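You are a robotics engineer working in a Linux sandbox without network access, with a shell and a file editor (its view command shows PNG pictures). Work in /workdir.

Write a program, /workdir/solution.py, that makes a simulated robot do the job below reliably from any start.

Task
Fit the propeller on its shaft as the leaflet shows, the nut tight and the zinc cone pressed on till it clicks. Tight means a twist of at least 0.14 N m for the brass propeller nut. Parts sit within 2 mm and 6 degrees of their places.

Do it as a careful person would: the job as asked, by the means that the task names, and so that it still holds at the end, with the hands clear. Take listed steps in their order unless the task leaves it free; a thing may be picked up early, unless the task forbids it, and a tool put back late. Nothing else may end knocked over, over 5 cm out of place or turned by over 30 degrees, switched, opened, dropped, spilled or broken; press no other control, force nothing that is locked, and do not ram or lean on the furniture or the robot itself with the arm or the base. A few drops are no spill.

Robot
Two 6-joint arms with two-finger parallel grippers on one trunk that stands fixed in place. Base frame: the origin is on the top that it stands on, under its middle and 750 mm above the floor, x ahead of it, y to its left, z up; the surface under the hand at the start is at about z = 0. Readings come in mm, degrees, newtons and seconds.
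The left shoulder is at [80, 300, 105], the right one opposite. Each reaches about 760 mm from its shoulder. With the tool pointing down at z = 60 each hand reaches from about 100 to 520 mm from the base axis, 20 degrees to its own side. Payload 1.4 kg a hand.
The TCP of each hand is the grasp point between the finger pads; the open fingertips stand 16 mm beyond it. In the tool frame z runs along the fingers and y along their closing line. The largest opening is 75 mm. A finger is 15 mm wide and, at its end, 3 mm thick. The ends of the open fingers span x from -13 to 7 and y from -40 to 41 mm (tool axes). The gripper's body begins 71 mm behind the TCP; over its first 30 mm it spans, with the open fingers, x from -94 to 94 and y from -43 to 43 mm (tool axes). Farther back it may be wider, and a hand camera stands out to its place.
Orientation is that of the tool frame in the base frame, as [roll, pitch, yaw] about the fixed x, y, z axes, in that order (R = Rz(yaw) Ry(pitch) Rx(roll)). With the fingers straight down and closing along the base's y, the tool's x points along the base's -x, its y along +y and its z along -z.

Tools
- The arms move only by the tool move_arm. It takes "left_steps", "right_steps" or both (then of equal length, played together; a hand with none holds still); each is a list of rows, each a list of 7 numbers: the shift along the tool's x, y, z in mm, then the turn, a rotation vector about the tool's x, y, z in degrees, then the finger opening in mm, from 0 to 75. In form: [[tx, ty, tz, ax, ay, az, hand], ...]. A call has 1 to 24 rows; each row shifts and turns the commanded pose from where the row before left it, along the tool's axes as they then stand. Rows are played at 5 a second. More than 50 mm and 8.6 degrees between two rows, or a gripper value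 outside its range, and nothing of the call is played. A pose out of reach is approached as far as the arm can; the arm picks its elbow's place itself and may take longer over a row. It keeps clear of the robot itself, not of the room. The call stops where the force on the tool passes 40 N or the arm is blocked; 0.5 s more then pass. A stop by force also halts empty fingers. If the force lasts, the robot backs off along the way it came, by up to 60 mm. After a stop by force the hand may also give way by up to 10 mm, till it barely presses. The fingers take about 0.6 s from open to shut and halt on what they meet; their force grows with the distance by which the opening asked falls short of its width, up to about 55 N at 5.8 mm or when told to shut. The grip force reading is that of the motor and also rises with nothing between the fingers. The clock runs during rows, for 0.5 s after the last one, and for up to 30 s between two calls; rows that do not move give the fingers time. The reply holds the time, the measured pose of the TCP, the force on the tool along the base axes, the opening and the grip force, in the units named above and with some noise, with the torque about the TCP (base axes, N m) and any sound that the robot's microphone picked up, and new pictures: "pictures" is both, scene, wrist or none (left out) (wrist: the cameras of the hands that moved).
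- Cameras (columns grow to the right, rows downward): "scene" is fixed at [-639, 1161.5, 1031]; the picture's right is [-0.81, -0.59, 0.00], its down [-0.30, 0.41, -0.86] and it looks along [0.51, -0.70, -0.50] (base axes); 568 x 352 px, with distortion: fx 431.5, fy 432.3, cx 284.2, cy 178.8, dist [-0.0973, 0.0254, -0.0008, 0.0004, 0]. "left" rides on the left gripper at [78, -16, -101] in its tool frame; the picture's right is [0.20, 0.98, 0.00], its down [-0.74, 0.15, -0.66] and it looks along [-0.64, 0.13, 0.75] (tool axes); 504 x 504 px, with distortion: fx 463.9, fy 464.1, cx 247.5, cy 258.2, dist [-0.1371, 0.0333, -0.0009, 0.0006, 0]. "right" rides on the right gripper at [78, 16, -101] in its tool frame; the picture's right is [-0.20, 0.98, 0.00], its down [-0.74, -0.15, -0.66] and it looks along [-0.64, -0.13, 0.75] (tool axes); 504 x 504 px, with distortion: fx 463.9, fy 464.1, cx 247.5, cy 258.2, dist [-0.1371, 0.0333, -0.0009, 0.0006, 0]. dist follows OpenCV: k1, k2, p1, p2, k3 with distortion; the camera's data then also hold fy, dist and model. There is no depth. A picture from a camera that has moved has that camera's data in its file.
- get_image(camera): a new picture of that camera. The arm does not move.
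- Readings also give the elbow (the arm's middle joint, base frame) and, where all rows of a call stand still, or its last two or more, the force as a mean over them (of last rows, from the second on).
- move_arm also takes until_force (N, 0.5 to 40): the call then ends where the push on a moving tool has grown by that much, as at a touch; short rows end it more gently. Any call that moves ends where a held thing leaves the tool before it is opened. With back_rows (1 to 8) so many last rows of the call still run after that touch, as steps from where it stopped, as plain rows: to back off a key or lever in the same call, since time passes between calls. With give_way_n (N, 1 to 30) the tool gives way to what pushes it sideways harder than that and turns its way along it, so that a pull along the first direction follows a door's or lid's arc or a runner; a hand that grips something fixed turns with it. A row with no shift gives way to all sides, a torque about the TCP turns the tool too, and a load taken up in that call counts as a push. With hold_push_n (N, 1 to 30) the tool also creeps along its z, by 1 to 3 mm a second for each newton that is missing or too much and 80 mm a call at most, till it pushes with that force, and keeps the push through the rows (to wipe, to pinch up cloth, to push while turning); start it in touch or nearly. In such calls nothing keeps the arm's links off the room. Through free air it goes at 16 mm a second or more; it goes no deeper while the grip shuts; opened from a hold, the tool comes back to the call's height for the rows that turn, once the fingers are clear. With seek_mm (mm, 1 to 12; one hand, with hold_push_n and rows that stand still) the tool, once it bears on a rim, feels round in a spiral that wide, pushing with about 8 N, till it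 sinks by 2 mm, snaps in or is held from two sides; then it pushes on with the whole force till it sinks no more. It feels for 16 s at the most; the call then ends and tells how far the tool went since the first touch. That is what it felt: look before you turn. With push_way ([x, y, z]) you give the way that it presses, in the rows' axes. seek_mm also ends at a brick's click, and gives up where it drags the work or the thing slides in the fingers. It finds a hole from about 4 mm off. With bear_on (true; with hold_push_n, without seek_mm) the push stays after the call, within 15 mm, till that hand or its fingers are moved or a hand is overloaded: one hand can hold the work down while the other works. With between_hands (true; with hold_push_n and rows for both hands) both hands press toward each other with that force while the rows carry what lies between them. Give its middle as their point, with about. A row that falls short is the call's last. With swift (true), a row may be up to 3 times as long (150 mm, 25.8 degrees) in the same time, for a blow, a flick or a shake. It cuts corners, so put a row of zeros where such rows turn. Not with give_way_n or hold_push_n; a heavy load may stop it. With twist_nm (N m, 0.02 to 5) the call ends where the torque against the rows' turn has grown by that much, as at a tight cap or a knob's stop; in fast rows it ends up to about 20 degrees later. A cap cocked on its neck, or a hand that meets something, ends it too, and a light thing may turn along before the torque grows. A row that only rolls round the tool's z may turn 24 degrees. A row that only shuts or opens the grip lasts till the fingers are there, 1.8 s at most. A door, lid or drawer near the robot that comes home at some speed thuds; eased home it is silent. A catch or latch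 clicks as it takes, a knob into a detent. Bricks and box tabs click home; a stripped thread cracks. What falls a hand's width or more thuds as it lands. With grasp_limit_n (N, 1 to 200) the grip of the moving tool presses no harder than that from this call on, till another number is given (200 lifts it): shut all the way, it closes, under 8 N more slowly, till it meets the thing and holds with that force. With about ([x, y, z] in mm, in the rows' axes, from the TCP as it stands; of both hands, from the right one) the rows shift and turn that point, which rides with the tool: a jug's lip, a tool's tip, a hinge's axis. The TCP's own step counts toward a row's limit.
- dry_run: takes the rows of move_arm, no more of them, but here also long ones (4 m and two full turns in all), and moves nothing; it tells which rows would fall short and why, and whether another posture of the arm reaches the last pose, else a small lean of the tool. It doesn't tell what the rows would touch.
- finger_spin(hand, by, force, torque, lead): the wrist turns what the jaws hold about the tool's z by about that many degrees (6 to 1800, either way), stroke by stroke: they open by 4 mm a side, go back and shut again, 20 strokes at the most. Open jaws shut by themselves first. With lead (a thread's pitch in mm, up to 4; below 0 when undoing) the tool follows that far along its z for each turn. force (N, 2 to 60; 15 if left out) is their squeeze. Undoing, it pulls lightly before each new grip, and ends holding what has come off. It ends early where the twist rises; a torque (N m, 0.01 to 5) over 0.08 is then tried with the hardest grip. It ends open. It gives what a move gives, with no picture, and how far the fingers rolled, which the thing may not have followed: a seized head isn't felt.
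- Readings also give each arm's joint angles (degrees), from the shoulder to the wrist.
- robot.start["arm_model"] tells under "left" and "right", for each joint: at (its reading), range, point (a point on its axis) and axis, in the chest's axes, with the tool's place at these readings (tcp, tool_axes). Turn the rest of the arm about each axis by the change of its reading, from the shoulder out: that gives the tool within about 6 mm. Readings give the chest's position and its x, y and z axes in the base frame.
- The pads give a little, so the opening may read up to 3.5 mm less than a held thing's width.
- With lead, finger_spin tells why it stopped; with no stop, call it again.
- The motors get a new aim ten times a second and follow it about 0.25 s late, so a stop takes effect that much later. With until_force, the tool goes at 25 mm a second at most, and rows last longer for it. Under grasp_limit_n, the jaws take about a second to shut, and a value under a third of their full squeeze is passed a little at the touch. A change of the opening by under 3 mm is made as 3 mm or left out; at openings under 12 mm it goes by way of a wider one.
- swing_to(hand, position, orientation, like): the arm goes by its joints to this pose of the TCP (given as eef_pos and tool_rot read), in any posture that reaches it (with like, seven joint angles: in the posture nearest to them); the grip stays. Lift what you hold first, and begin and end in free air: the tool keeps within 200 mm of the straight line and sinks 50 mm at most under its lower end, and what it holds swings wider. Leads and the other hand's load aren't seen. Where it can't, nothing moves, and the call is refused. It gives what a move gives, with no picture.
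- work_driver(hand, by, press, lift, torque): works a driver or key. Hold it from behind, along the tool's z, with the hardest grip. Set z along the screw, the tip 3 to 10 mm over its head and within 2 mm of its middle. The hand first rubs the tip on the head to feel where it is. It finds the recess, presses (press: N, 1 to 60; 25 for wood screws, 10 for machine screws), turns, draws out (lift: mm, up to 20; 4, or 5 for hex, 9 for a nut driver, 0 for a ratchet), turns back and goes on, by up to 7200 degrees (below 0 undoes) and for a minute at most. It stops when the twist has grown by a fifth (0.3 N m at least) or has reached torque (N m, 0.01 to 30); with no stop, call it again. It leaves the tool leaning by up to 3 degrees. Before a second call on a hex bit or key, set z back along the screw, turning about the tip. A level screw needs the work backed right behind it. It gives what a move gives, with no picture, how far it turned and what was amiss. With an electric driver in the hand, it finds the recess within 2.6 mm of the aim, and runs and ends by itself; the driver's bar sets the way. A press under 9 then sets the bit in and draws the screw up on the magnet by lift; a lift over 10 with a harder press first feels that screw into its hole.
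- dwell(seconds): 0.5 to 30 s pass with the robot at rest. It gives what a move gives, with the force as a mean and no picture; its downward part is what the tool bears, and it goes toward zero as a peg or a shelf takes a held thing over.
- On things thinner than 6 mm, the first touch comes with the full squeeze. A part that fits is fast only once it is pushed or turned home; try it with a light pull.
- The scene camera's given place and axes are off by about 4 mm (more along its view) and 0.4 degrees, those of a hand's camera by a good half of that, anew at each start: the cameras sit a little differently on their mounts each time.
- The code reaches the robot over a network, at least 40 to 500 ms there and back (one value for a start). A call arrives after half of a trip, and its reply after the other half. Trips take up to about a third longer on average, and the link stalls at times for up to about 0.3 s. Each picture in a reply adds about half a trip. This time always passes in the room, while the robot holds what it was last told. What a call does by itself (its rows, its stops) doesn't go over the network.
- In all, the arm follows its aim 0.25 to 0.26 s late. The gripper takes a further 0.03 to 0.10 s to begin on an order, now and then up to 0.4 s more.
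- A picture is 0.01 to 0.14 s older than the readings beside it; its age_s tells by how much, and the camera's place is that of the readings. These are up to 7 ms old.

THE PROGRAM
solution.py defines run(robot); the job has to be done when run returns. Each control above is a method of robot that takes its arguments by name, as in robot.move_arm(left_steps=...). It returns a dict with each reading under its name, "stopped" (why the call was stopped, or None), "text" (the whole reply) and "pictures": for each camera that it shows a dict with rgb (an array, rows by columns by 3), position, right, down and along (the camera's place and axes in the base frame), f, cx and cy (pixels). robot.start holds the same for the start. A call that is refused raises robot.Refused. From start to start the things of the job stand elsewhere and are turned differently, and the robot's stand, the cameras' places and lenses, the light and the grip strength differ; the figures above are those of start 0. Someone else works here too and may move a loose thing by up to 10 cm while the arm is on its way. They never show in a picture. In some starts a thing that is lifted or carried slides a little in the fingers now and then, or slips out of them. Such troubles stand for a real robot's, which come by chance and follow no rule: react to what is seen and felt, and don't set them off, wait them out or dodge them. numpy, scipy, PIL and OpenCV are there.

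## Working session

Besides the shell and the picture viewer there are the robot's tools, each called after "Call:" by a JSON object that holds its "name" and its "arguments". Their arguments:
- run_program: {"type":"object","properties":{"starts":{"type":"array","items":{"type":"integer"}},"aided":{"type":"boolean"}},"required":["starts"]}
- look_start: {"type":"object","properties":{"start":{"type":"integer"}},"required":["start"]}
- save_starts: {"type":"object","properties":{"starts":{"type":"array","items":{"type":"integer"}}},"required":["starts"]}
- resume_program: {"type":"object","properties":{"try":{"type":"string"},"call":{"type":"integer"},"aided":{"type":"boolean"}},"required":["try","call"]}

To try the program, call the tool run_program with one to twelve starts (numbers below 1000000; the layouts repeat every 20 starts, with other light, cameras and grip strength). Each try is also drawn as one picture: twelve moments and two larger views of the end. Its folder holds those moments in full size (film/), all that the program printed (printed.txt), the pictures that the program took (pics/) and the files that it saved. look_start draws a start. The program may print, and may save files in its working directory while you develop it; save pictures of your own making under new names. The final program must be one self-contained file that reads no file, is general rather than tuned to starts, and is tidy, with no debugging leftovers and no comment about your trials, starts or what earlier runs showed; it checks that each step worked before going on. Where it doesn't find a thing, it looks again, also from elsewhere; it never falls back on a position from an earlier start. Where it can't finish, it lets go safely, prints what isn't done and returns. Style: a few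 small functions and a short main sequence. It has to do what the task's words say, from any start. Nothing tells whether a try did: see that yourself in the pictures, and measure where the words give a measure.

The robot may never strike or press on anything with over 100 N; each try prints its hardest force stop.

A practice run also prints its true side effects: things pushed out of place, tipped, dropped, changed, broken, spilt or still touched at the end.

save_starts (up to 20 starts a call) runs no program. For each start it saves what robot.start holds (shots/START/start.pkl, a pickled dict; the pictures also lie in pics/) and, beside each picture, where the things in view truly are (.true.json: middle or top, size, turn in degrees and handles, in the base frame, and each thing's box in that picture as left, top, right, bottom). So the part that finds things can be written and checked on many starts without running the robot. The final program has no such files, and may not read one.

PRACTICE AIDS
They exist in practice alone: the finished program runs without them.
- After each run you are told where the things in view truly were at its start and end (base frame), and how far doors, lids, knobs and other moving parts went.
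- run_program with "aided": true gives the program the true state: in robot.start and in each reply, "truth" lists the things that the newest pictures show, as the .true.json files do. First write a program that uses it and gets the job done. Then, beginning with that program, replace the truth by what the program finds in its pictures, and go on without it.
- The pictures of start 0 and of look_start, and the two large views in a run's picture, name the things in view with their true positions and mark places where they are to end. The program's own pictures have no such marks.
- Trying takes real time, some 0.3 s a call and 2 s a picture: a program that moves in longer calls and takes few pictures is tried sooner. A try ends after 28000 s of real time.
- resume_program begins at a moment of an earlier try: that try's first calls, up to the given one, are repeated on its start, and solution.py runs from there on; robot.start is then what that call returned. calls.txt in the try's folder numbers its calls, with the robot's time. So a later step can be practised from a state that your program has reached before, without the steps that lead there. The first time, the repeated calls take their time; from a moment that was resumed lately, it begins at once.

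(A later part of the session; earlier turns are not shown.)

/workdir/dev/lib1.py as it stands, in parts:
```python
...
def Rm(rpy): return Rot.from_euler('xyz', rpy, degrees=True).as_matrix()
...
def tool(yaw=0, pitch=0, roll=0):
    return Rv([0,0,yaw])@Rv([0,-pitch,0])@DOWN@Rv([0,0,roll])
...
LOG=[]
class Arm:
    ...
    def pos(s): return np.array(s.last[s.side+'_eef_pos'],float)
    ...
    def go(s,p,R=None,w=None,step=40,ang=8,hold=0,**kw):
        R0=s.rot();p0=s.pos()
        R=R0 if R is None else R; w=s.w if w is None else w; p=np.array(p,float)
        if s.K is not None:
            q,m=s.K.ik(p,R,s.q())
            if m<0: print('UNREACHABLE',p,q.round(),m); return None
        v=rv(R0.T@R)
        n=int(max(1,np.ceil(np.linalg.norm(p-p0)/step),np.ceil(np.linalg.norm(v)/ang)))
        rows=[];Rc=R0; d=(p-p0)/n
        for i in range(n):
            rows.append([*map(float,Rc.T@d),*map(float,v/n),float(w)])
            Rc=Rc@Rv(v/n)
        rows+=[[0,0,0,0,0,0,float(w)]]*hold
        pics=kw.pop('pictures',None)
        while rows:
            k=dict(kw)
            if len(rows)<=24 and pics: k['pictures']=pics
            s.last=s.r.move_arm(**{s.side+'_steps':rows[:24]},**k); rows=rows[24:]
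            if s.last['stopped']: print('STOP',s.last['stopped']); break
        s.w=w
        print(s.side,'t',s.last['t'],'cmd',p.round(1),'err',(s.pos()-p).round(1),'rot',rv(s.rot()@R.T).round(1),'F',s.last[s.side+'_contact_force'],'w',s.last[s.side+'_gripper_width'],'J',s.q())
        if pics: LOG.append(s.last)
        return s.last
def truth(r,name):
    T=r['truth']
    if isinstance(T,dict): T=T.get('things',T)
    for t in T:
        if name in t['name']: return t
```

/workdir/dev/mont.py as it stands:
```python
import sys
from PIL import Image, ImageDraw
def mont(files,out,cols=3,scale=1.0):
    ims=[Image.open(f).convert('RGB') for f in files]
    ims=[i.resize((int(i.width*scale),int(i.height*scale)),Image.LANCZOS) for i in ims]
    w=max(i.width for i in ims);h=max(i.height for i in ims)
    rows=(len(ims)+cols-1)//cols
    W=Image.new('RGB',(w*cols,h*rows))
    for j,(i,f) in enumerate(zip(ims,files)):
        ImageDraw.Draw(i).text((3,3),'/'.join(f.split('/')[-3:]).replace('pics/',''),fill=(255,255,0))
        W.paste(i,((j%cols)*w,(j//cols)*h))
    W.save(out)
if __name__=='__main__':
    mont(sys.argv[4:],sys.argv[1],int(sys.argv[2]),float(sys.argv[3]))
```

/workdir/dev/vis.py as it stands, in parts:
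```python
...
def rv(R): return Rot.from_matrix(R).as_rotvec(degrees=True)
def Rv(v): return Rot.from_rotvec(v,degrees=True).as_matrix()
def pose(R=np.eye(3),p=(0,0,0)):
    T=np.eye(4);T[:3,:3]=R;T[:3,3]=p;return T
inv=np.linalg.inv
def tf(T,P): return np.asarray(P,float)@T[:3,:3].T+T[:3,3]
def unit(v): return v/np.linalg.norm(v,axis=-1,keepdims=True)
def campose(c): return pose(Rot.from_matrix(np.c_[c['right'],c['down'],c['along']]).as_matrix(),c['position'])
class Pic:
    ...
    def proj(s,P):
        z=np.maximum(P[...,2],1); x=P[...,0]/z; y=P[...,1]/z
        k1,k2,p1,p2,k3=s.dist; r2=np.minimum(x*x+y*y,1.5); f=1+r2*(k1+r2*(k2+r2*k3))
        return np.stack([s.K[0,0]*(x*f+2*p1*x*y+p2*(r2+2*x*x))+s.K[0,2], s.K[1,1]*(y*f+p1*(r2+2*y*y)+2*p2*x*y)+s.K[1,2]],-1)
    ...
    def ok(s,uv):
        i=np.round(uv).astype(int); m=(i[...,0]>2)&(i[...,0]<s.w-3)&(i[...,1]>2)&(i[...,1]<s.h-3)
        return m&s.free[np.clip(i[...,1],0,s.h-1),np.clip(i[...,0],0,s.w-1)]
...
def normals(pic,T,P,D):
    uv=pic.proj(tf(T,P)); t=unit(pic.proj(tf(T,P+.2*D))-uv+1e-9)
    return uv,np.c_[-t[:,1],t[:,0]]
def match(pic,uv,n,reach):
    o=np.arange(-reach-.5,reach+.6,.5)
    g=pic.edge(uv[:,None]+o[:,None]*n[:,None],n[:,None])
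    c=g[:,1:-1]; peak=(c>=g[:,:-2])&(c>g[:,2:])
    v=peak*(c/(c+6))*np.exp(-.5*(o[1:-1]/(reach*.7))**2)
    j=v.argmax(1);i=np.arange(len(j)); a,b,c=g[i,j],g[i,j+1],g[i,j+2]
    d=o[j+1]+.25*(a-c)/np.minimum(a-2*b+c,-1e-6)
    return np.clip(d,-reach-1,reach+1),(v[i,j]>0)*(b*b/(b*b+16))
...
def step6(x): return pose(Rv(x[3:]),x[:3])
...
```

View /workdir/pics/m.png

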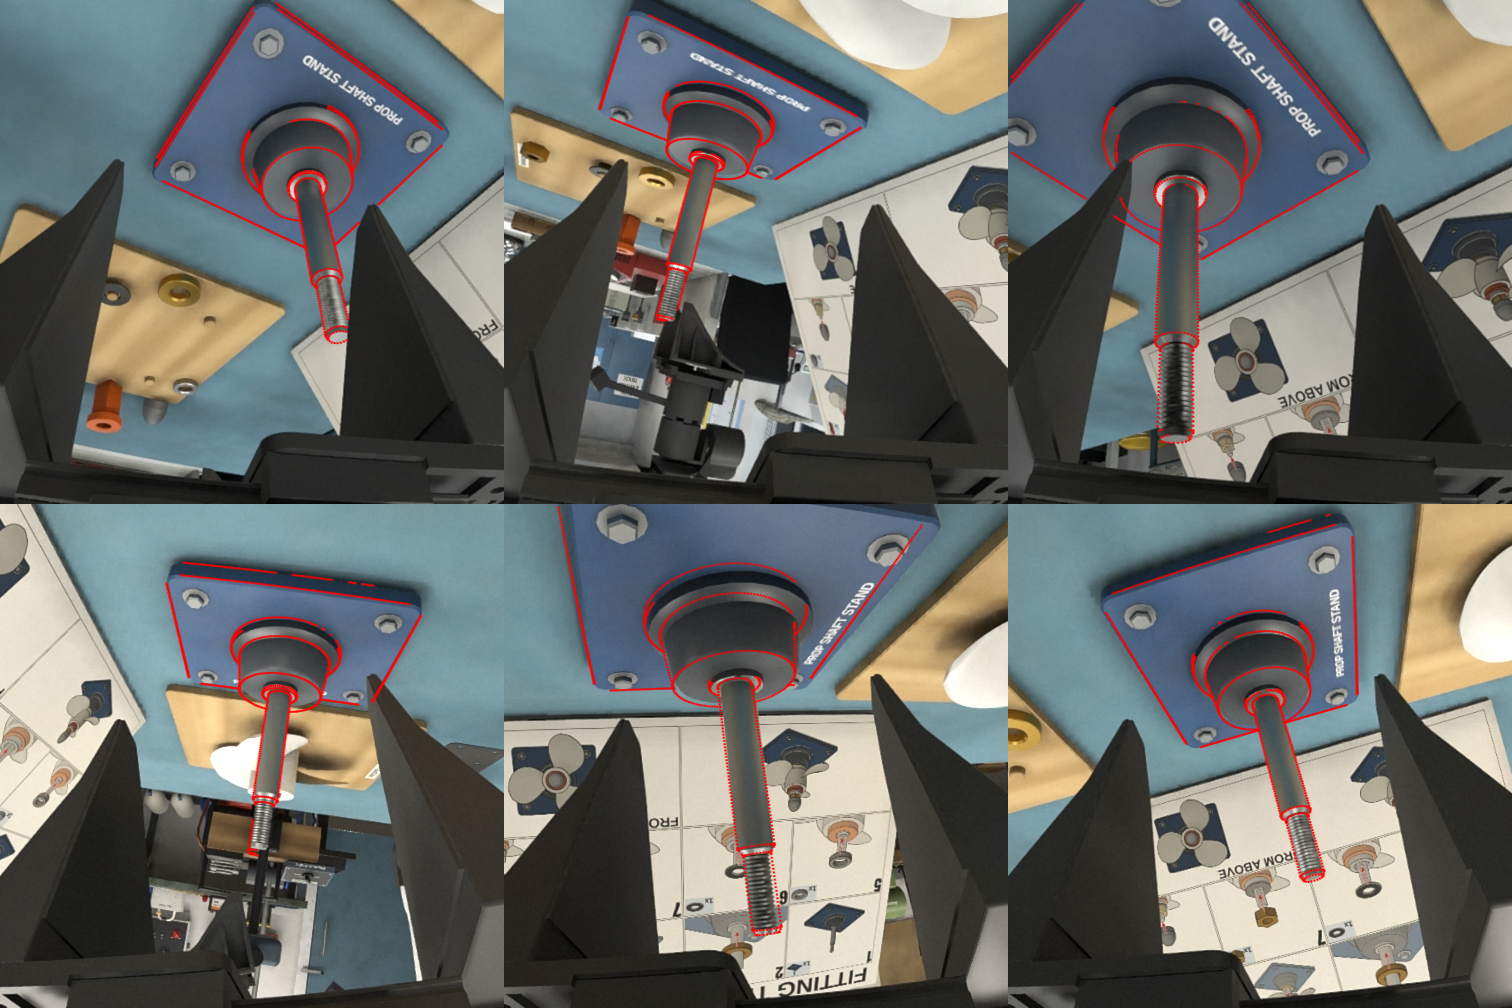

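```bash
cd /workdir; cat > dev/t2.py <<'EOF'
import sys,pickle;sys.path.insert(0,'dev')
from vis import *
from lib1 import Rm
np.set_printoptions(suppress=True,linewidth=200)
ims=[]
for i in range(20):
    r=pickle.load(open(f'shots/{i}/start.pkl','rb'))
    out=[]
    for s in ('left','right'):
        c=r['pictures'][s]; H=pose(Rm(r[s+'_tool_rot']),r[s+'_eef_pos']); M=inv(H)@campose(c)
        out+=[M[:3,3].round(1),rv(M[:3,:3]).round(1)]
    if i<8: print(i,*out,c['f'],c['cx'],c['cy'],c['dist'],c['rgb'].shape)
    ims.append(cv2.resize(c['rgb'],None,fx=.6,fy=.6,interpolation=cv2.INTER_AREA))
cv2.imwrite('pics/m.png',np.vstack([np.hstack(ims[k:k+5]) for k in range(0,20,5)])[...,::-1])
EOF
python3 dev/t2.py
```

```text
0 [  78.5  -16.8 -100.7] [-34.4 -27.9  74.8] [ 78.4  16.5 -99.6] [-29.6 -36.3  96.9] 463.9 247.5 258.2 [-0.1371  0.0333 -0.0009  0.0006  0.    ] (504, 504, 3)
1 [  79.   -17.4 -100.8] [-34.2 -27.9  74.7] [ 78.6  16.5 -98.6] [-29.5 -36.2  96.9] 463.9 247.5 258.2 [-0.1371  0.0333 -0.0009  0.0006  0.    ] (504, 504, 3)
2 [  77.2  -15.5 -100.9] [-34.4 -27.9  74.7] [ 78.   15.6 -99.3] [-29.5 -36.2  96.9] 463.9 247.5 258.2 [-0.1371  0.0333 -0.0009  0.0006  0.    ] (504, 504, 3)
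3 [  79.5  -15.7 -100.7] [-34.4 -28.1  74.7] [ 77.7  16.8 -99.2] [-29.5 -36.3  96.8] 463.9 247.5 258.2 [-0.1371  0.0333 -0.0009  0.0006  0.    ] (504, 504, 3)
4 [  77.2  -15.5 -100.6] [-34.2 -27.9  74.6] [ 78.3  15.7 -99.3] [-29.4 -36.2  96.7] 463.9 247.5 258.2 [-0.1371  0.0333 -0.0009  0.0006  0.    ] (504, 504, 3)
5 [  77.9  -17.7 -100.9] [-34.4 -27.9  74.6] [ 78.6  16.2 -99.1] [-29.6 -36.1  96.7] 463.9 247.5 258.2 [-0.1371  0.0333 -0.0009  0.0006  0.    ] (504, 504, 3)
6 [  78.   -15.5 -100.9] [-34.3 -27.9  74.7] [ 77.9  15.8 -99.6] [-29.4 -36.2  96.8] 463.9 247.5 258.2 [-0.1371  0.0333 -0.0009  0.0006  0.    ] (504, 504, 3)
7 [  77.5  -14.7 -100.6] [-34.3 -28.   74.7] [ 77.5  15.6 -99.2] [-29.4 -36.3  96.8] 463.9 247.5 258.2 [-0.1371  0.0333 -0.0009  0.0006  0.    ] (504, 504, 3)
```

View /workdir/pics/m.png

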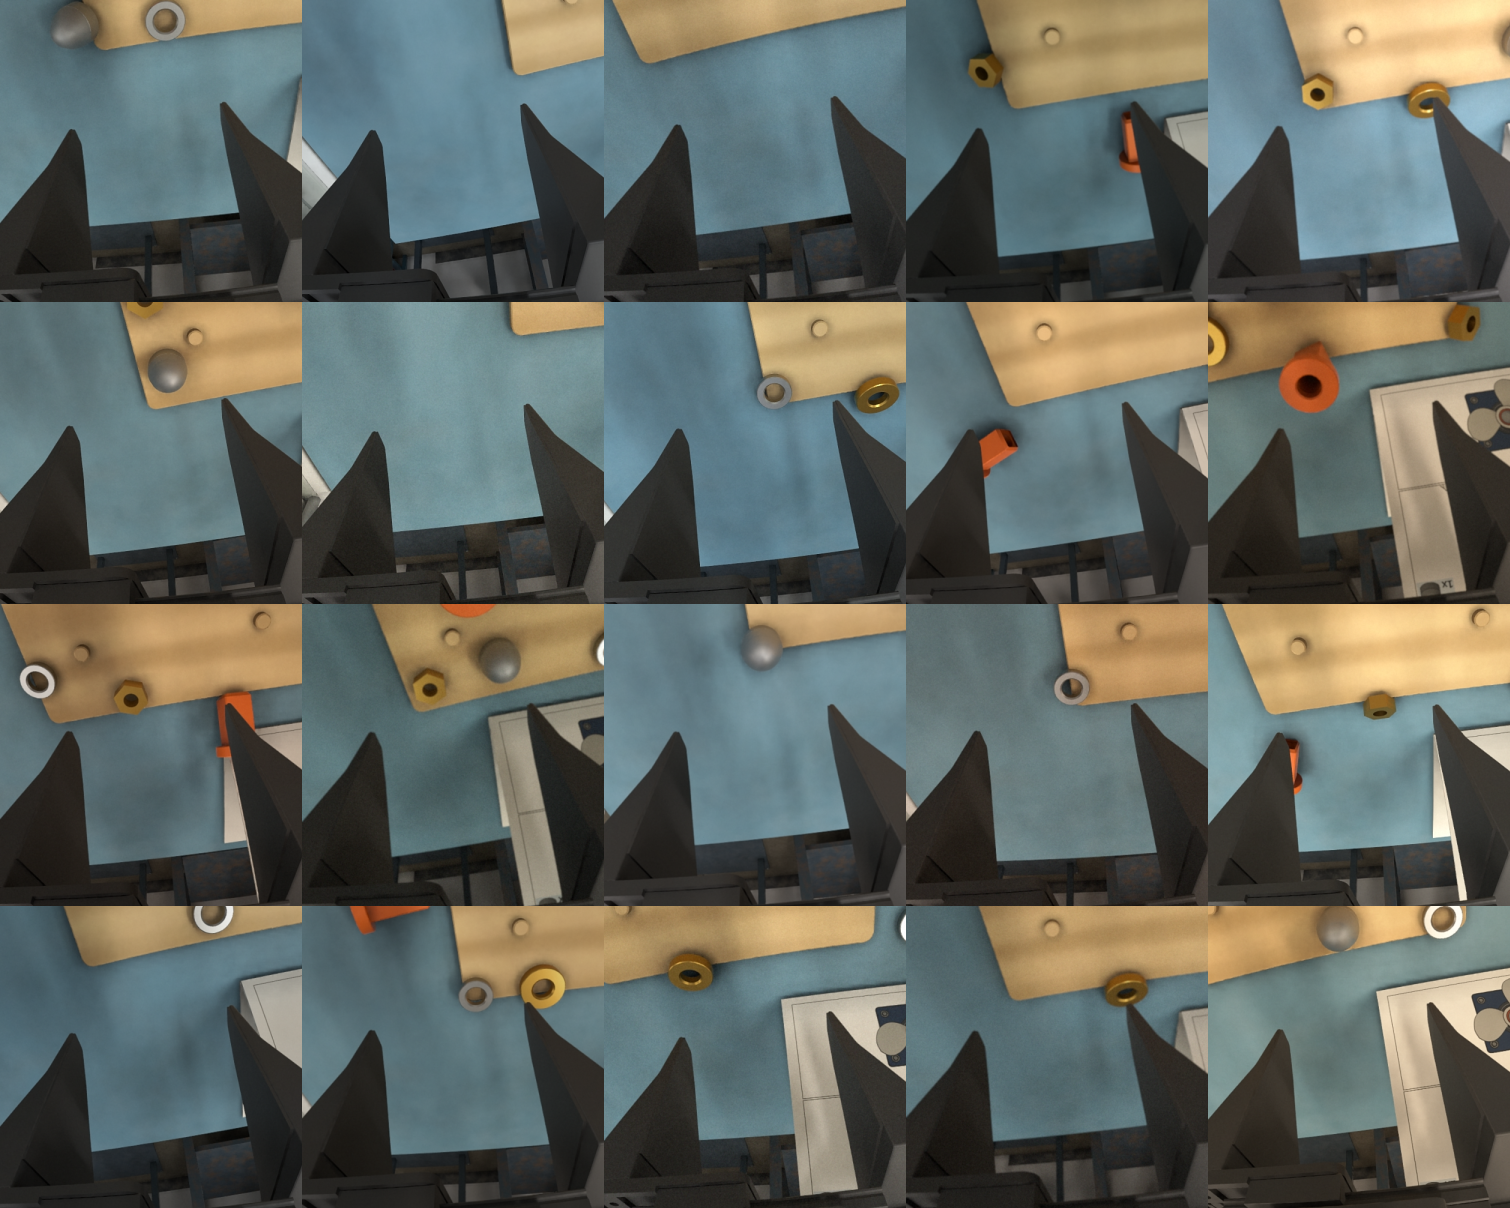

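```bash
cd /workdir; sed -i "s/        print(s.side,'t',s.last/        log(s.side,'t',s.last/; s/^LOG=\[\]/LOG=[]\ndef log(*a): print(*a,file=open('log.txt','a'))/" dev/lib1.py; cat dev/lib1.py > solution.py; cat >> solution.py <<'EOF'
def run(robot):
    L=Arm(robot,'left'); R=Arm(robot,'right')
    L.go([300,480,80],tool(40,-15)); R.go([350,-420,80],tool(-20,-15))
    for w in (75,55,35,15,0):
        for A in (L,R): A.go(A.pos(),w=w,hold=4,pictures='wrist')
    L.go([300,300,200],tool(0,20),w=75); R.go([300,-300,200],tool(0,20),w=30)
    R.go([350,-40,110],tool(0,35))
    L.go([330,60,200],tool(-90,5),hold=1,pictures='wrist')
    L.go([340,30,150],tool(-90,10),hold=1,pictures='wrist')
    R.go([350,-60,90],tool(50,45,-50))
    L.go([340,20,150],tool(-90,0),hold=1,pictures='wrist')
    R.go([350,-60,90],tool(50,45,20))
    L.go([340,20,150],tool(-90,0),hold=1,pictures='wrist')
    pickle.dump(LOG,open('log.pkl','wb'))
EOF
```

```text
(no output)
```

Call:
{"name": "run_program", "arguments": {"starts": [12]}}

```text
start 12: the program ran to its end; ended at 39 s after 18 calls; force stops 0; side effects: none; picture: runs/006_start12/film.png
truly, at the start (base frame, mm): propeller shaft stand middle [172.0, 58.0, 80.0], turned 101.0 degrees; brass thrust washer middle [377.0, -83.0, 14.0], turned -147.0 degrees; white propeller middle [340.0, 273.0, 37.0], turned -180.0 degrees; orange drive sleeve middle [365.0, -146.0, 36.0], turned -171.0 degrees; steel spacer middle [284.0, -299.0, 11.0], turned -36.0 degrees; dark lock washer middle [235.0, -105.0, 18.0], turned -90.0 degrees; brass propeller nut middle [169.0, -137.0, 15.0], turned -100.0 degrees; zinc nose cone middle [390.0, -288.0, 25.0], turned 90.0 degrees; propeller board middle [265.0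, 325.0, 11.0], turned -90.0 degrees; hardware board middle [265.0, -175.0, 11.0], turned -90.0 degrees; propeller leaflet middle [535.0, 89.0, 133.0], turned -90.0 degrees; used spark plug middle [210.0, -595.0, 45.0], turned -180.0 degrees; spark plug tester middle [395.0, -700.0, 68.0], turned -90.0 degrees
truly, at the end (base frame, mm): propeller shaft stand middle [172.0, 58.0, 80.0], turned 101.0 degrees; brass thrust washer middle [377.0, -83.0, 14.0], turned -147.0 degrees; white propeller middle [340.0, 273.0, 37.0], turned -180.0 degrees; orange drive sleeve middle [365.0, -146.0, 36.0], turned -171.0 degrees; steel spacer middle [284.0, -299.0, 11.0], turned -36.0 degrees; dark lock washer middle [235.0, -105.0, 18.0], turned -90.0 degrees; brass propeller nut middle [169.0, -137.0, 15.0], turned -100.0 degrees; zinc nose cone middle [390.0, -288.0, 25.0], turned 90.0 degrees; hardware board middle [265.0, -175.0, 11.0], turned -90.0 degrees; propeller leaflet middle [535.0, 89.0, 133.0], turned -90.0 degrees; propeller board middle [265.0, 325.0, 11.0], turned -90.0 degrees
UNREACHABLE [330.  60. 200.] [ 45.  29.  49.  98.  86. -45.] -9.988145618572318
UNREACHABLE [340.  20. 150.] [ 49.  40.  44.  96.  90. -41.] -7.5280455983455
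UNREACHABLE [340.  20. 150.] [ 49.  40.  44.  96.  90. -41.] -7.5280455983455
```

```bash
cd /workdir; D=$(ls -d runs/* | tail -1); python3 dev/mont.py pics/m.png 3 1 $(ls $D/pics/*.png | grep -v scene | tail -6)
```

```text
(no output)
```

View /workdir/pics/m.png

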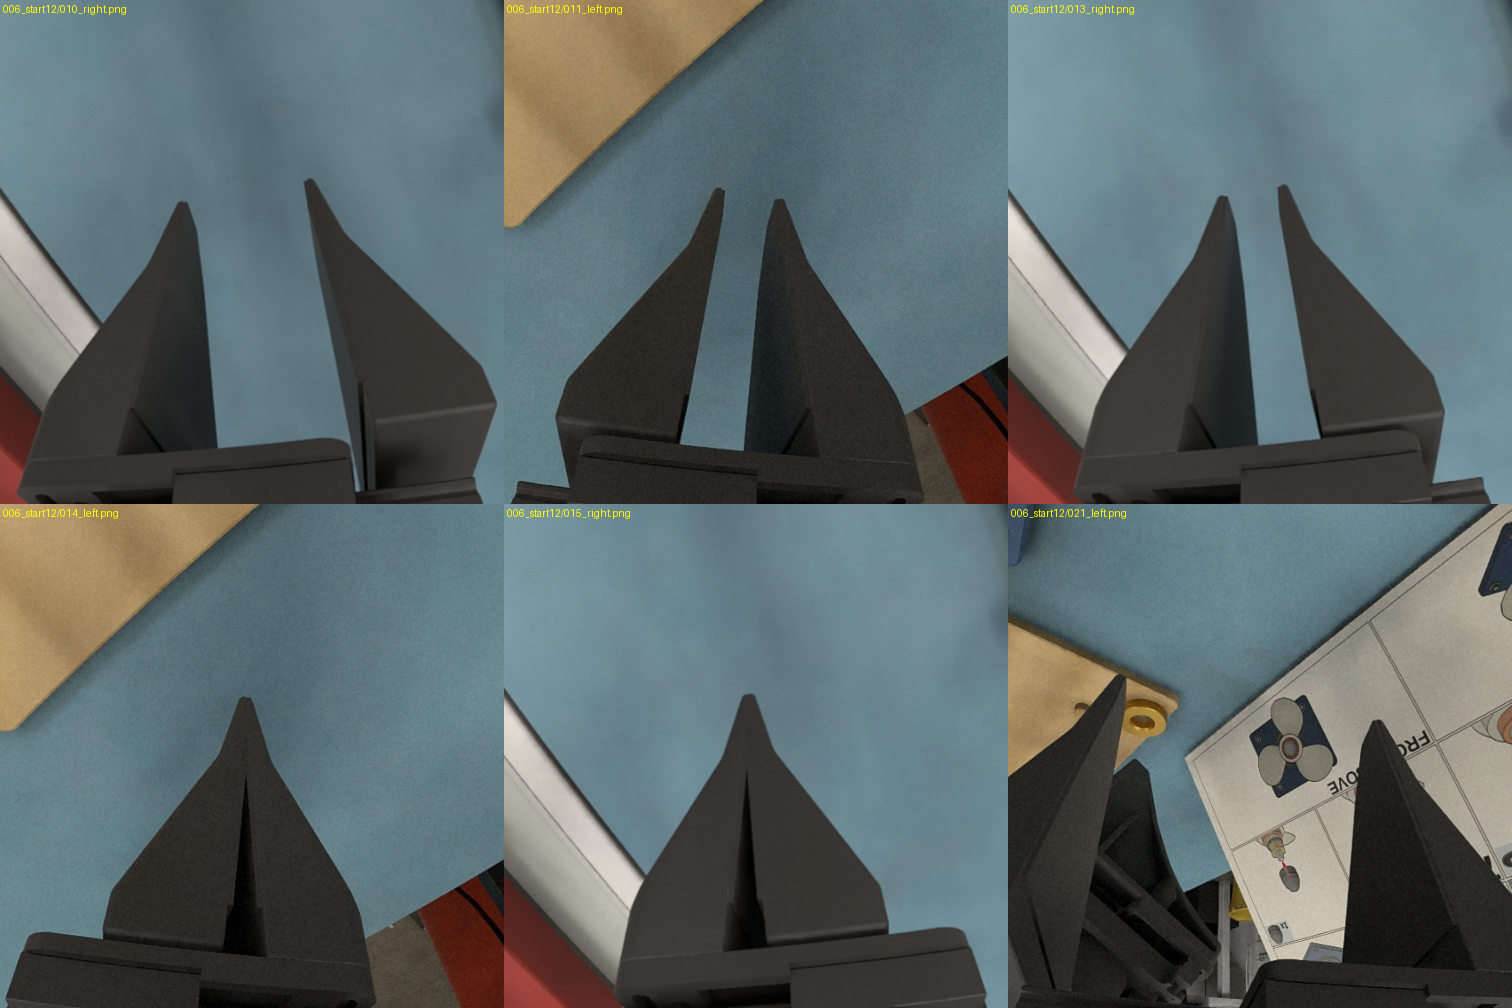

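```bash
cd /workdir; cat >> dev/lib1.py <<'EOF'
def campose0(side,p,R):
    s=1 if side=='left' else -1
    C=np.array([[0.2*s,0.98,0],[-0.74,0.15*s,-0.66],[-0.64,0.13*s,0.75]]).T
    return p+R@np.array([78,-16*s,-101]), R@C
def view(A,target,dist,Rt,uv=(0,-.25)):
    c,C=campose0(A.side,np.zeros(3),Rt)
    v=C@np.array([*uv,1]); v/=np.linalg.norm(v)
    return np.array(target)-v*dist-c,Rt
EOF
cat dev/lib1.py > solution.py; cat >> solution.py <<'EOF'
def run(robot):
    L=Arm(robot,'left'); R=Arm(robot,'right')
    L.go([300,300,200],tool(0,20),w=75); R.go([300,-300,200],tool(0,20),w=0)
    R.go([360,-10,130],tool(0,35))
    L.go([330,150,220],tool(-70,30))
    L.go(*view(L,[345,-10,150],220,tool(-80,45)),hold=1,pictures='wrist')
    L.go(*view(L,[345,-10,150],190,tool(-80,60)),hold=1,pictures='wrist')
    L.go(*view(L,[320,-10,170],300,tool(-80,55)),hold=1,pictures='wrist')
    R.go([360,-10,130],tool(0,35,-45),w=75)
    L.go(*view(L,[320,-10,170],300,tool(-80,55)),hold=1,pictures='wrist')
    R.go([360,-10,130],tool(0,35,-90),w=75)
    L.go(*view(L,[320,-10,170],300,tool(-80,55)),hold=1,pictures='wrist')
    R.go([360,-10,130],tool(0,35,45),w=75)
    L.go(*view(L,[320,-10,170],300,tool(-80,55)),hold=1,pictures='wrist')
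    L.go([300,300,200],tool(0,20),w=75); R.go([300,-300,200],tool(0,20),w=75)
    for name in ['thrust','spacer','lock','nut','cone','sleeve','white']:
        t=truth(robot.start,name); C=np.array(t['centre']); A=L if name=='white' else R
        az=np.degrees(np.arctan2(C[1]-(300 if A is L else -300),C[0]-60))
        for yaw,pitch in ((0,-25),(0,15),(-50,-5),(50,-5)):
            p,Rt=view(A,C,230 if A is L else 180,tool(az+yaw,pitch),(0,-.2 if pitch<0 else -.38))
            p[2]=max(p[2],95)
            A.go(p,Rt,hold=1,pictures='wrist')
    pickle.dump(LOG,open('log.pkl','wb'))
EOF
```

```text
(no output)
```

Call:
{"name": "run_program", "arguments": {"starts": [15], "aided": true}}

```text
start 15: the program ran to its end; ended at 84 s after 37 calls; force stops 0; side effects: none; picture: runs/007_start15/film.png
truly, at the start (base frame, mm): propeller shaft stand middle [178.0, 13.0, 80.0], turned 5.0 degrees; brass thrust washer middle [386.0, -114.0, 14.0], turned -117.0 degrees; white propeller middle [269.0, 266.0, 37.0], turned -90.0 degrees; orange drive sleeve middle [156.0, -185.0, 36.0], turned 61.0 degrees; steel spacer middle [373.0, -239.0, 13.0], turned 131.0 degrees; dark lock washer middle [235.0, -155.0, 18.0], turned -90.0 degrees; brass propeller nut middle [297.0, -327.0, 15.0], turned -106.0 degrees; zinc nose cone middle [296.0, -260.0, 25.0], turned 82.0 degrees; propeller board middle [265.0, 275.0, 11.0], turned -90.0 degrees; hardware board middle [265.0, -225.0, 11.0], turned -90.0 degrees; propeller leaflet middle [531.0, -6.0, 133.0], turned -89.0 degrees; used spark plug middle [210.0, -645.0, 45.0], turned -180.0 degrees; used spark plug middle [174.0, -645.0, 45.0], turned -180.0 degrees; spark plug block middle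 [174.0, -645.0, 15.0], turned -180.0 degrees
truly, at the end (base frame, mm): propeller shaft stand middle [178.0, 13.0, 80.0], turned 5.0 degrees; brass thrust washer middle [386.0, -114.0, 14.0], turned -117.0 degrees; white propeller middle [269.0, 266.0, 37.0], turned -90.0 degrees; orange drive sleeve middle [156.0, -185.0, 36.0], turned 61.0 degrees; steel spacer middle [373.0, -239.0, 13.0], turned 131.0 degrees; dark lock washer middle [235.0, -155.0, 18.0], turned -90.0 degrees; propeller board middle [265.0, 275.0, 11.0], turned -90.0 degrees; hardware board middle [265.0, -225.0, 11.0], turned -90.0 degrees; propeller leaflet middle [531.0, -6.0, 133.0], turned -89.0 degrees
truly, parts that move: plug tester hood turns from 0 (shut) to 100 (open) degrees: -0 at the start, -0 to -0 on the way, -0 at the end
UNREACHABLE [ 398.19684515 -105.0423434    95.        ] [ 30.  68.  18. 119.  90.   0.] -99
UNREACHABLE [ 387.42323867 -234.42038976   95.        ] [ 11.  51.  48. 106.  90.   0.] -18.176982294205047
UNREACHABLE [ 245.46805822 -144.07194434   95.        ] [40. 26. 89. 90. 90.  0.] -2.280783799390335
UNREACHABLE [ 312.13281541 -326.97673192   95.        ] [-6. 29. 85. 92. 90.  0.] -3.5111228799934793
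UNREACHABLE [ 310.53143571 -255.77625523   95.        ] [10. 29. 85. 92. 90.  0.] -3.608820831827188
UNREACHABLE [279.21074482 257.58862928 140.77822906] [10. 21. 86. 98. 90.  1.] -10.438903428917868
```

```bash
cd /workdir; D=$(ls -d runs/* | tail -1); python3 dev/mont.py pics/m.png 3 1 $(ls $D/pics/*.png | grep -v 000_ | head -6)
```

```text
(no output)
```

View /workdir/pics/m.png

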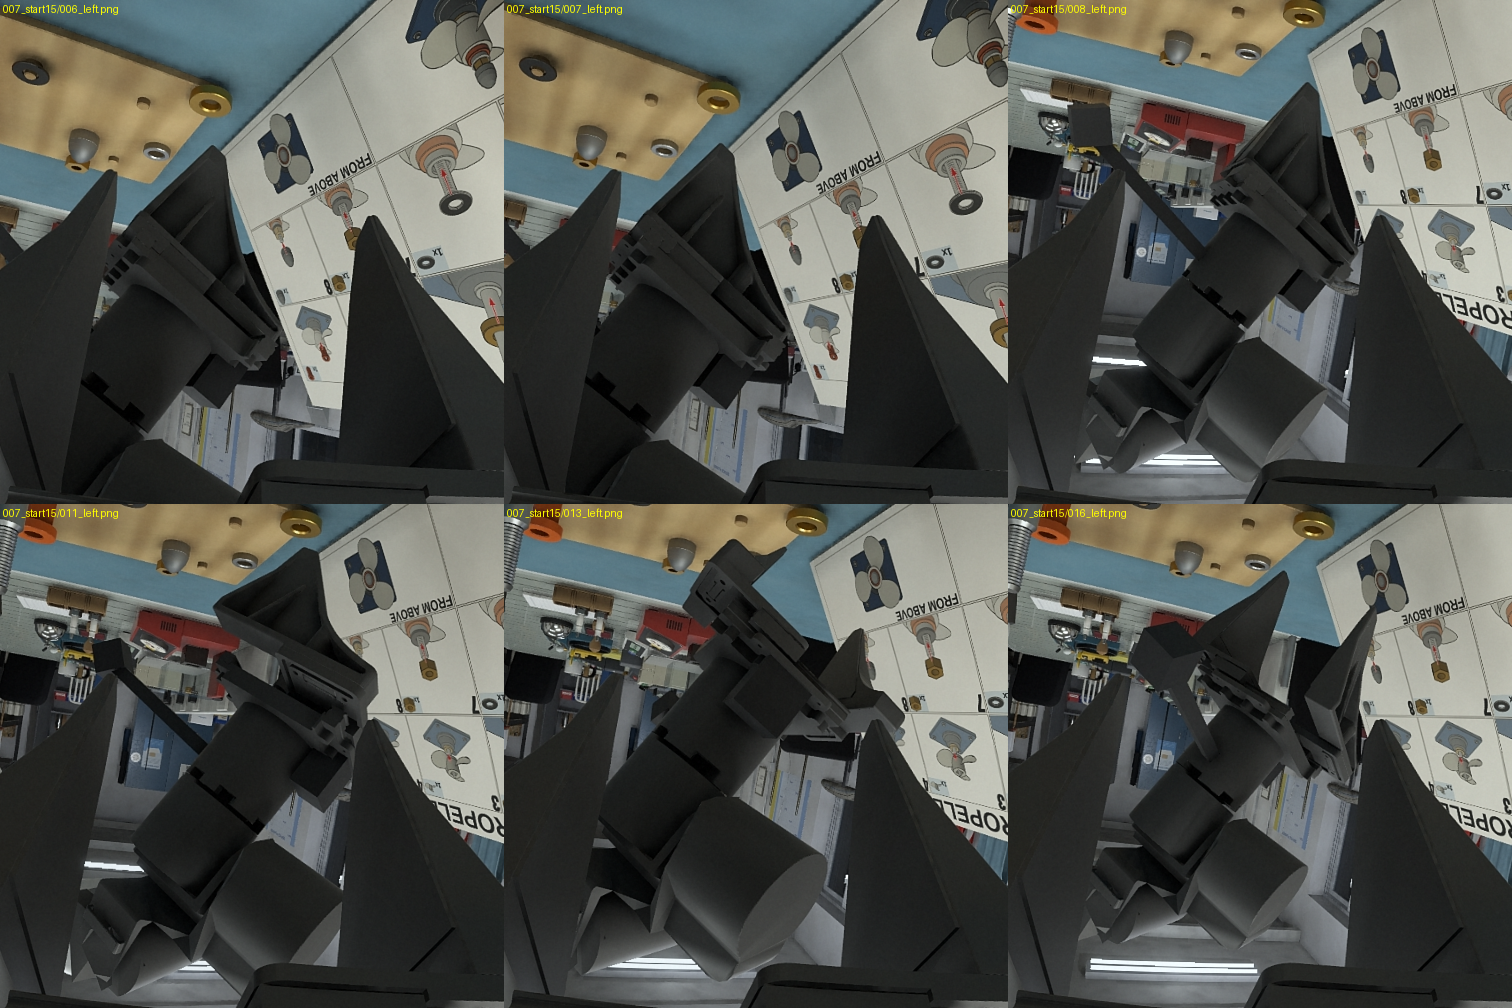

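```bash
cd /workdir; cat > dev/t3.py <<'EOF'
import sys,pickle,glob;sys.path.insert(0,'dev')
from vis import *
from lib1 import Rm
from scipy.optimize import least_squares
np.set_printoptions(suppress=True,linewidth=200,precision=2)
def hand(r,s): return pose(Rm(r[s+'_tool_rot']),r[s+'_eef_pos'])
for f in ['runs/006_start12/log.pkl','runs/005_start0/log.pkl','runs/005_start5/log.pkl']:
  L=pickle.load(open(f,'rb'))
  for s in ('left','right'):
    Ms=[inv(hand(r,s))@campose(r['pictures'][s]) for r in L if s in r['pictures']]
    X=np.array([np.r_[M[:3,3],rv(M[:3,:3])] for M in Ms]); print(s,X.mean(0),X.std(0))
L=pickle.load(open('runs/006_start12/log.pkl','rb'))
ims=[]
for r in L[:10]:
    (s,c),=r['pictures'].items(); pic=Pic(c); M=inv(hand(r,s))@campose(c); w=r[s+'_gripper_width']
    if w<50: continue
    sg=1 if s=='left' else -1
    xs,zs=np.meshgrid(np.arange(-50,50,1/4),np.arange(25,-75,-1/4))
    uv=pic.proj(tf(inv(M),np.stack([xs,0*xs+sg*w/2,zs],-1))).astype(np.float32)
    im=cv2.remap(np.uint8(np.clip(np.sqrt(pic.rgb/255)*400-80,0,255)),uv[...,0],uv[...,1],cv2.INTER_CUBIC)
    for k in range(0,400,40): im[k,::4]=255; im[::4,k]=255
    im[100,::2]=(255,0,0); im[::2,200]=(255,0,0)
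    ims.append(im)
cv2.imwrite('pics/m.png',np.hstack(ims)[...,::-1])
EOF
python3 dev/t3.py
```

```text
left [  77.61  -17.02 -100.78  -34.35  -27.99   74.69] [0.3  0.67 0.14 0.04 0.04 0.02]
right [ 78.03  15.72 -98.98 -29.52 -36.28  96.79] [0.11 0.16 0.14 0.02 0.02 0.02]
left [  77.98  -17.01 -100.57  -34.33  -27.97   74.78] [0.56 0.25 0.32 0.04 0.05 0.03]
right [ 78.43  16.42 -99.59 -29.53 -36.32  96.88] [0.3  0.16 0.15 0.04 0.04 0.04]
left [  77.1   -16.7  -100.2   -34.37  -27.92   74.65] [0.4  0.61 0.34 0.03 0.04 0.02]
right [ 78.89  16.58 -99.14 -29.57 -36.19  96.78] [0.52 0.3  0.26 0.04 0.03 0.03]
```

View /workdir/pics/m.png

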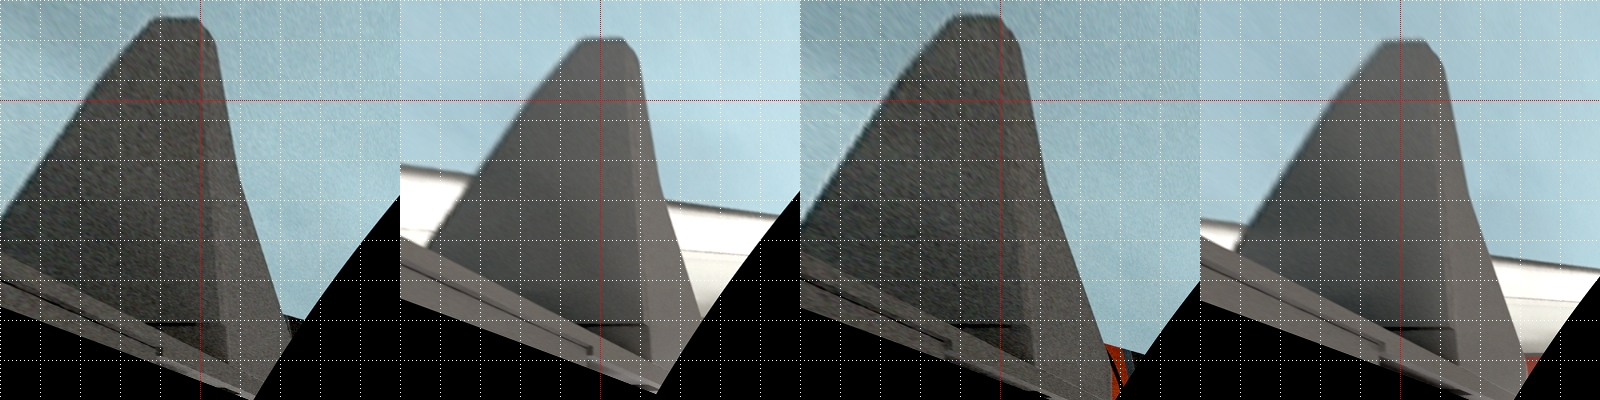

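```bash
cd /workdir; cat >> dev/vis.py <<'EOF'
def finger_corners(F,w):
    # F rows: z, far x, near x, inner y, outer y  -> (2 fingers, sections, 4, 3)
    z,a,b,i,o=F.T
    Q=np.stack([np.c_[a,i,z],np.c_[b,i,z],np.c_[b,o,z],np.c_[a,o,z]],1)+[0,w/2,0]
    return np.stack([Q,Q*[1,-1,1]])
def finger_mask(pic,Mi,F,w):
    m=np.zeros((pic.h,pic.w),np.uint8)
    for Q in finger_corners(F,w):
        for k in range(len(Q)-1):
            t=np.linspace(0,1,4)[:,None,None]; S=Q[k]*(1-t)+Q[k+1]*t
            for j in range(3):
                uv=pic.proj(tf(Mi,S[j:j+2].reshape(-1,3)))
                cv2.fillConvexPoly(m,cv2.convexHull(np.int32(uv*16)),1,8,4)
    return m
def finger_pts(F,w,n=8):
    Q=finger_corners(F,w); t=((np.arange(n)+.5)/n)[:,None,None,None,None]
    A=np.concatenate([Q[:,:-1],Q[:,:1]],1); B=np.concatenate([Q[:,1:],np.roll(Q[:,:1],1,2)],1)
    P=A+t*(B-A); return P.reshape(-1,3),unit(np.broadcast_to(B-A,P.shape).reshape(-1,3))
def finger_outline(pic,Mi,F,w):
    m=finger_mask(pic,Mi,F,w); P,D=finger_pts(F,w); uv,n=normals(pic,Mi,P,D)
    at=lambda u: m[np.clip(np.round(u[:,1]).astype(int),0,pic.h-1),np.clip(np.round(u[:,0]).astype(int),0,pic.w-1)]
    return (at(uv+1.5*n)!=at(uv-1.5*n))&pic.ok(uv)
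EOF
cat > dev/t4.py <<'EOF'
import sys,pickle,glob;sys.path.insert(0,'dev')
from vis import *
from lib1 import Rm
from scipy.optimize import least_squares
np.set_printoptions(suppress=True,linewidth=200,precision=2)
def hand(r,s): return pose(Rm(r[s+'_tool_rot']),r[s+'_eef_pos'])
obs=[]
for r in pickle.load(open('runs/006_start12/log.pkl','rb'))[:10]:
    (s,c),=r['pictures'].items(); obs.append((12,s,Pic(c),r[s+'_gripper_width']))
N={'left':pose(Rv([-34.35,-27.96,74.7]),[78,-16,-100]),'right':pose(Rv([-29.53,-36.25,96.82]),[78,16,-100])}
for i in range(20):
    r=pickle.load(open(f'shots/{i}/start.pkl','rb'))
    for s in N: obs.append((i,s,Pic(r['pictures'][s]),75))
keys=sorted({o[:2] for o in obs})
F=np.array([[16,-5,4,0,1.6],[10,-10,6.5,0,3],[-4,-21,7,0,6.5],[-20,-35,8,0.5,14],[-48,-62,10,1.5,27],[-60,-70,11,2,27]],float)
X=np.zeros((len(keys),6))
def Mi(o,X): return inv(N[o[1]]@step6(X[keys.index(o[:2])]))
for it,reach in enumerate((14,12,10,8,6,5,4,3,3,2,2,2)):
    rowsJ=[];rowsd=[];rowsw=[]
    for o in obs:
        pic,w=o[2:]; M=Mi(o,X); k=finger_outline(pic,M,F,w); P,D=finger_pts(F,w); k&=P[:,2]>-52
        if w==75: k&=P[:,2]>-30
        uv,n=normals(pic,M,P[k],D[k]); d,wt=match(pic,uv,n,reach)
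        J=np.zeros((k.sum(),F.size+X.size))
        for j in range(F.size):
            F2=F.copy();F2.flat[j]+=.05; J[:,j]=((pic.proj(tf(M,finger_pts(F2,w)[0][k]))-uv)*n).sum(1)/.05
        i=keys.index(o[:2])
        for j in range(6):
            X2=X.copy();X2[i,j]+=.02; J[:,F.size+6*i+j]=((pic.proj(tf(Mi(o,X2),P[k]))-uv)*n).sum(1)/.02
        rowsJ.append(J);rowsd.append(d);rowsw.append(wt*(4 if o[0]==12 else 1))
    J=np.vstack(rowsJ);d=np.concatenate(rowsd);wt=np.concatenate(rowsw)
    sF=np.ones_like(F)*1.; sF[:,0]=.5; sF[0,0]=.001; sF[:2,3]=.001
    sX=np.tile([1.3,1.3,1.3,.15,.15,.15],len(keys))*2
    W=np.r_[1/sF.ravel()**2,1/sX**2]; x0=np.r_[np.zeros(F.size),-X.ravel()]; x=np.zeros(len(W))
    for _ in range(3):
        ww=wt/(1+((d-J@x)/(reach/2))**2)**2
        x=np.linalg.solve(J.T@(J*ww[:,None])+np.diag(W),J.T@(ww*d)+W*x0)
    F+=x[:F.size].reshape(F.shape); X+=x[F.size:].reshape(X.shape)
    print(reach,np.median(np.abs(d)))
print(F)
for s in N:
    Y=X[[k[1]==s for k in keys]]; print(s,Y.mean(0),Y.std(0)); Mm=N[s]@step6(Y.mean(0)); print(Mm[:3,3],rv(Mm[:3,:3]))
ims=[]
for o in [obs[i] for i in (0,1,4,5,8,9)]:
    pic,w=o[2:]; im=pic.rgb.copy(); m=finger_mask(pic,Mi(o,X),F,w); im[cv2.morphologyEx(m,cv2.MORPH_GRADIENT,np.ones((2,2)))>0]=(255,0,0); ims.append(im[150:])
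cv2.imwrite('pics/m.png',np.vstack([np.hstack(ims[:3]),np.hstack(ims[3:])])[...,::-1])
EOF
time python3 dev/t4.py
```

```text
14 4.0228877132949705
12 0.42887436786680855
10 0.26762736324261527
8 0.22836718065487083
6 0.19147408050632084
5 0.1589775672042634
4 0.12831055709659475
3 0.10991690969699464
3 0.10113527198136604
2 0.0966432271134868
2 0.09031093800191725
2 0.08739254275790714
[[ 16.    -4.86   5.97  -0.     2.76]
 [  2.64 -16.99   5.94  -0.     5.16]
 [-10.93 -29.47   5.99   0.86   7.57]
 [-19.51 -37.22   6.13   1.38  10.97]
 [-46.9  -61.77   5.99   3.07  22.6 ]
 [-58.5  -70.03  23.64   1.51  30.3 ]]
left [ 0.24 -0.42 -0.   -0.01  0.09  0.01] [1.31 1.3  2.95 0.09 0.08 0.11]
[ 78.36 -15.83 -99.72] [-34.42 -27.89  74.68]
right [ 0.45 -0.25  0.44  0.01 -0.02  0.  ] [1.26 1.02 2.74 0.1  0.08 0.14]
[ 77.81  16.42 -99.5 ] [-29.51 -36.25  96.83]
real	0m4.511s
user	0m5.919s
sys	0m0.413s
```

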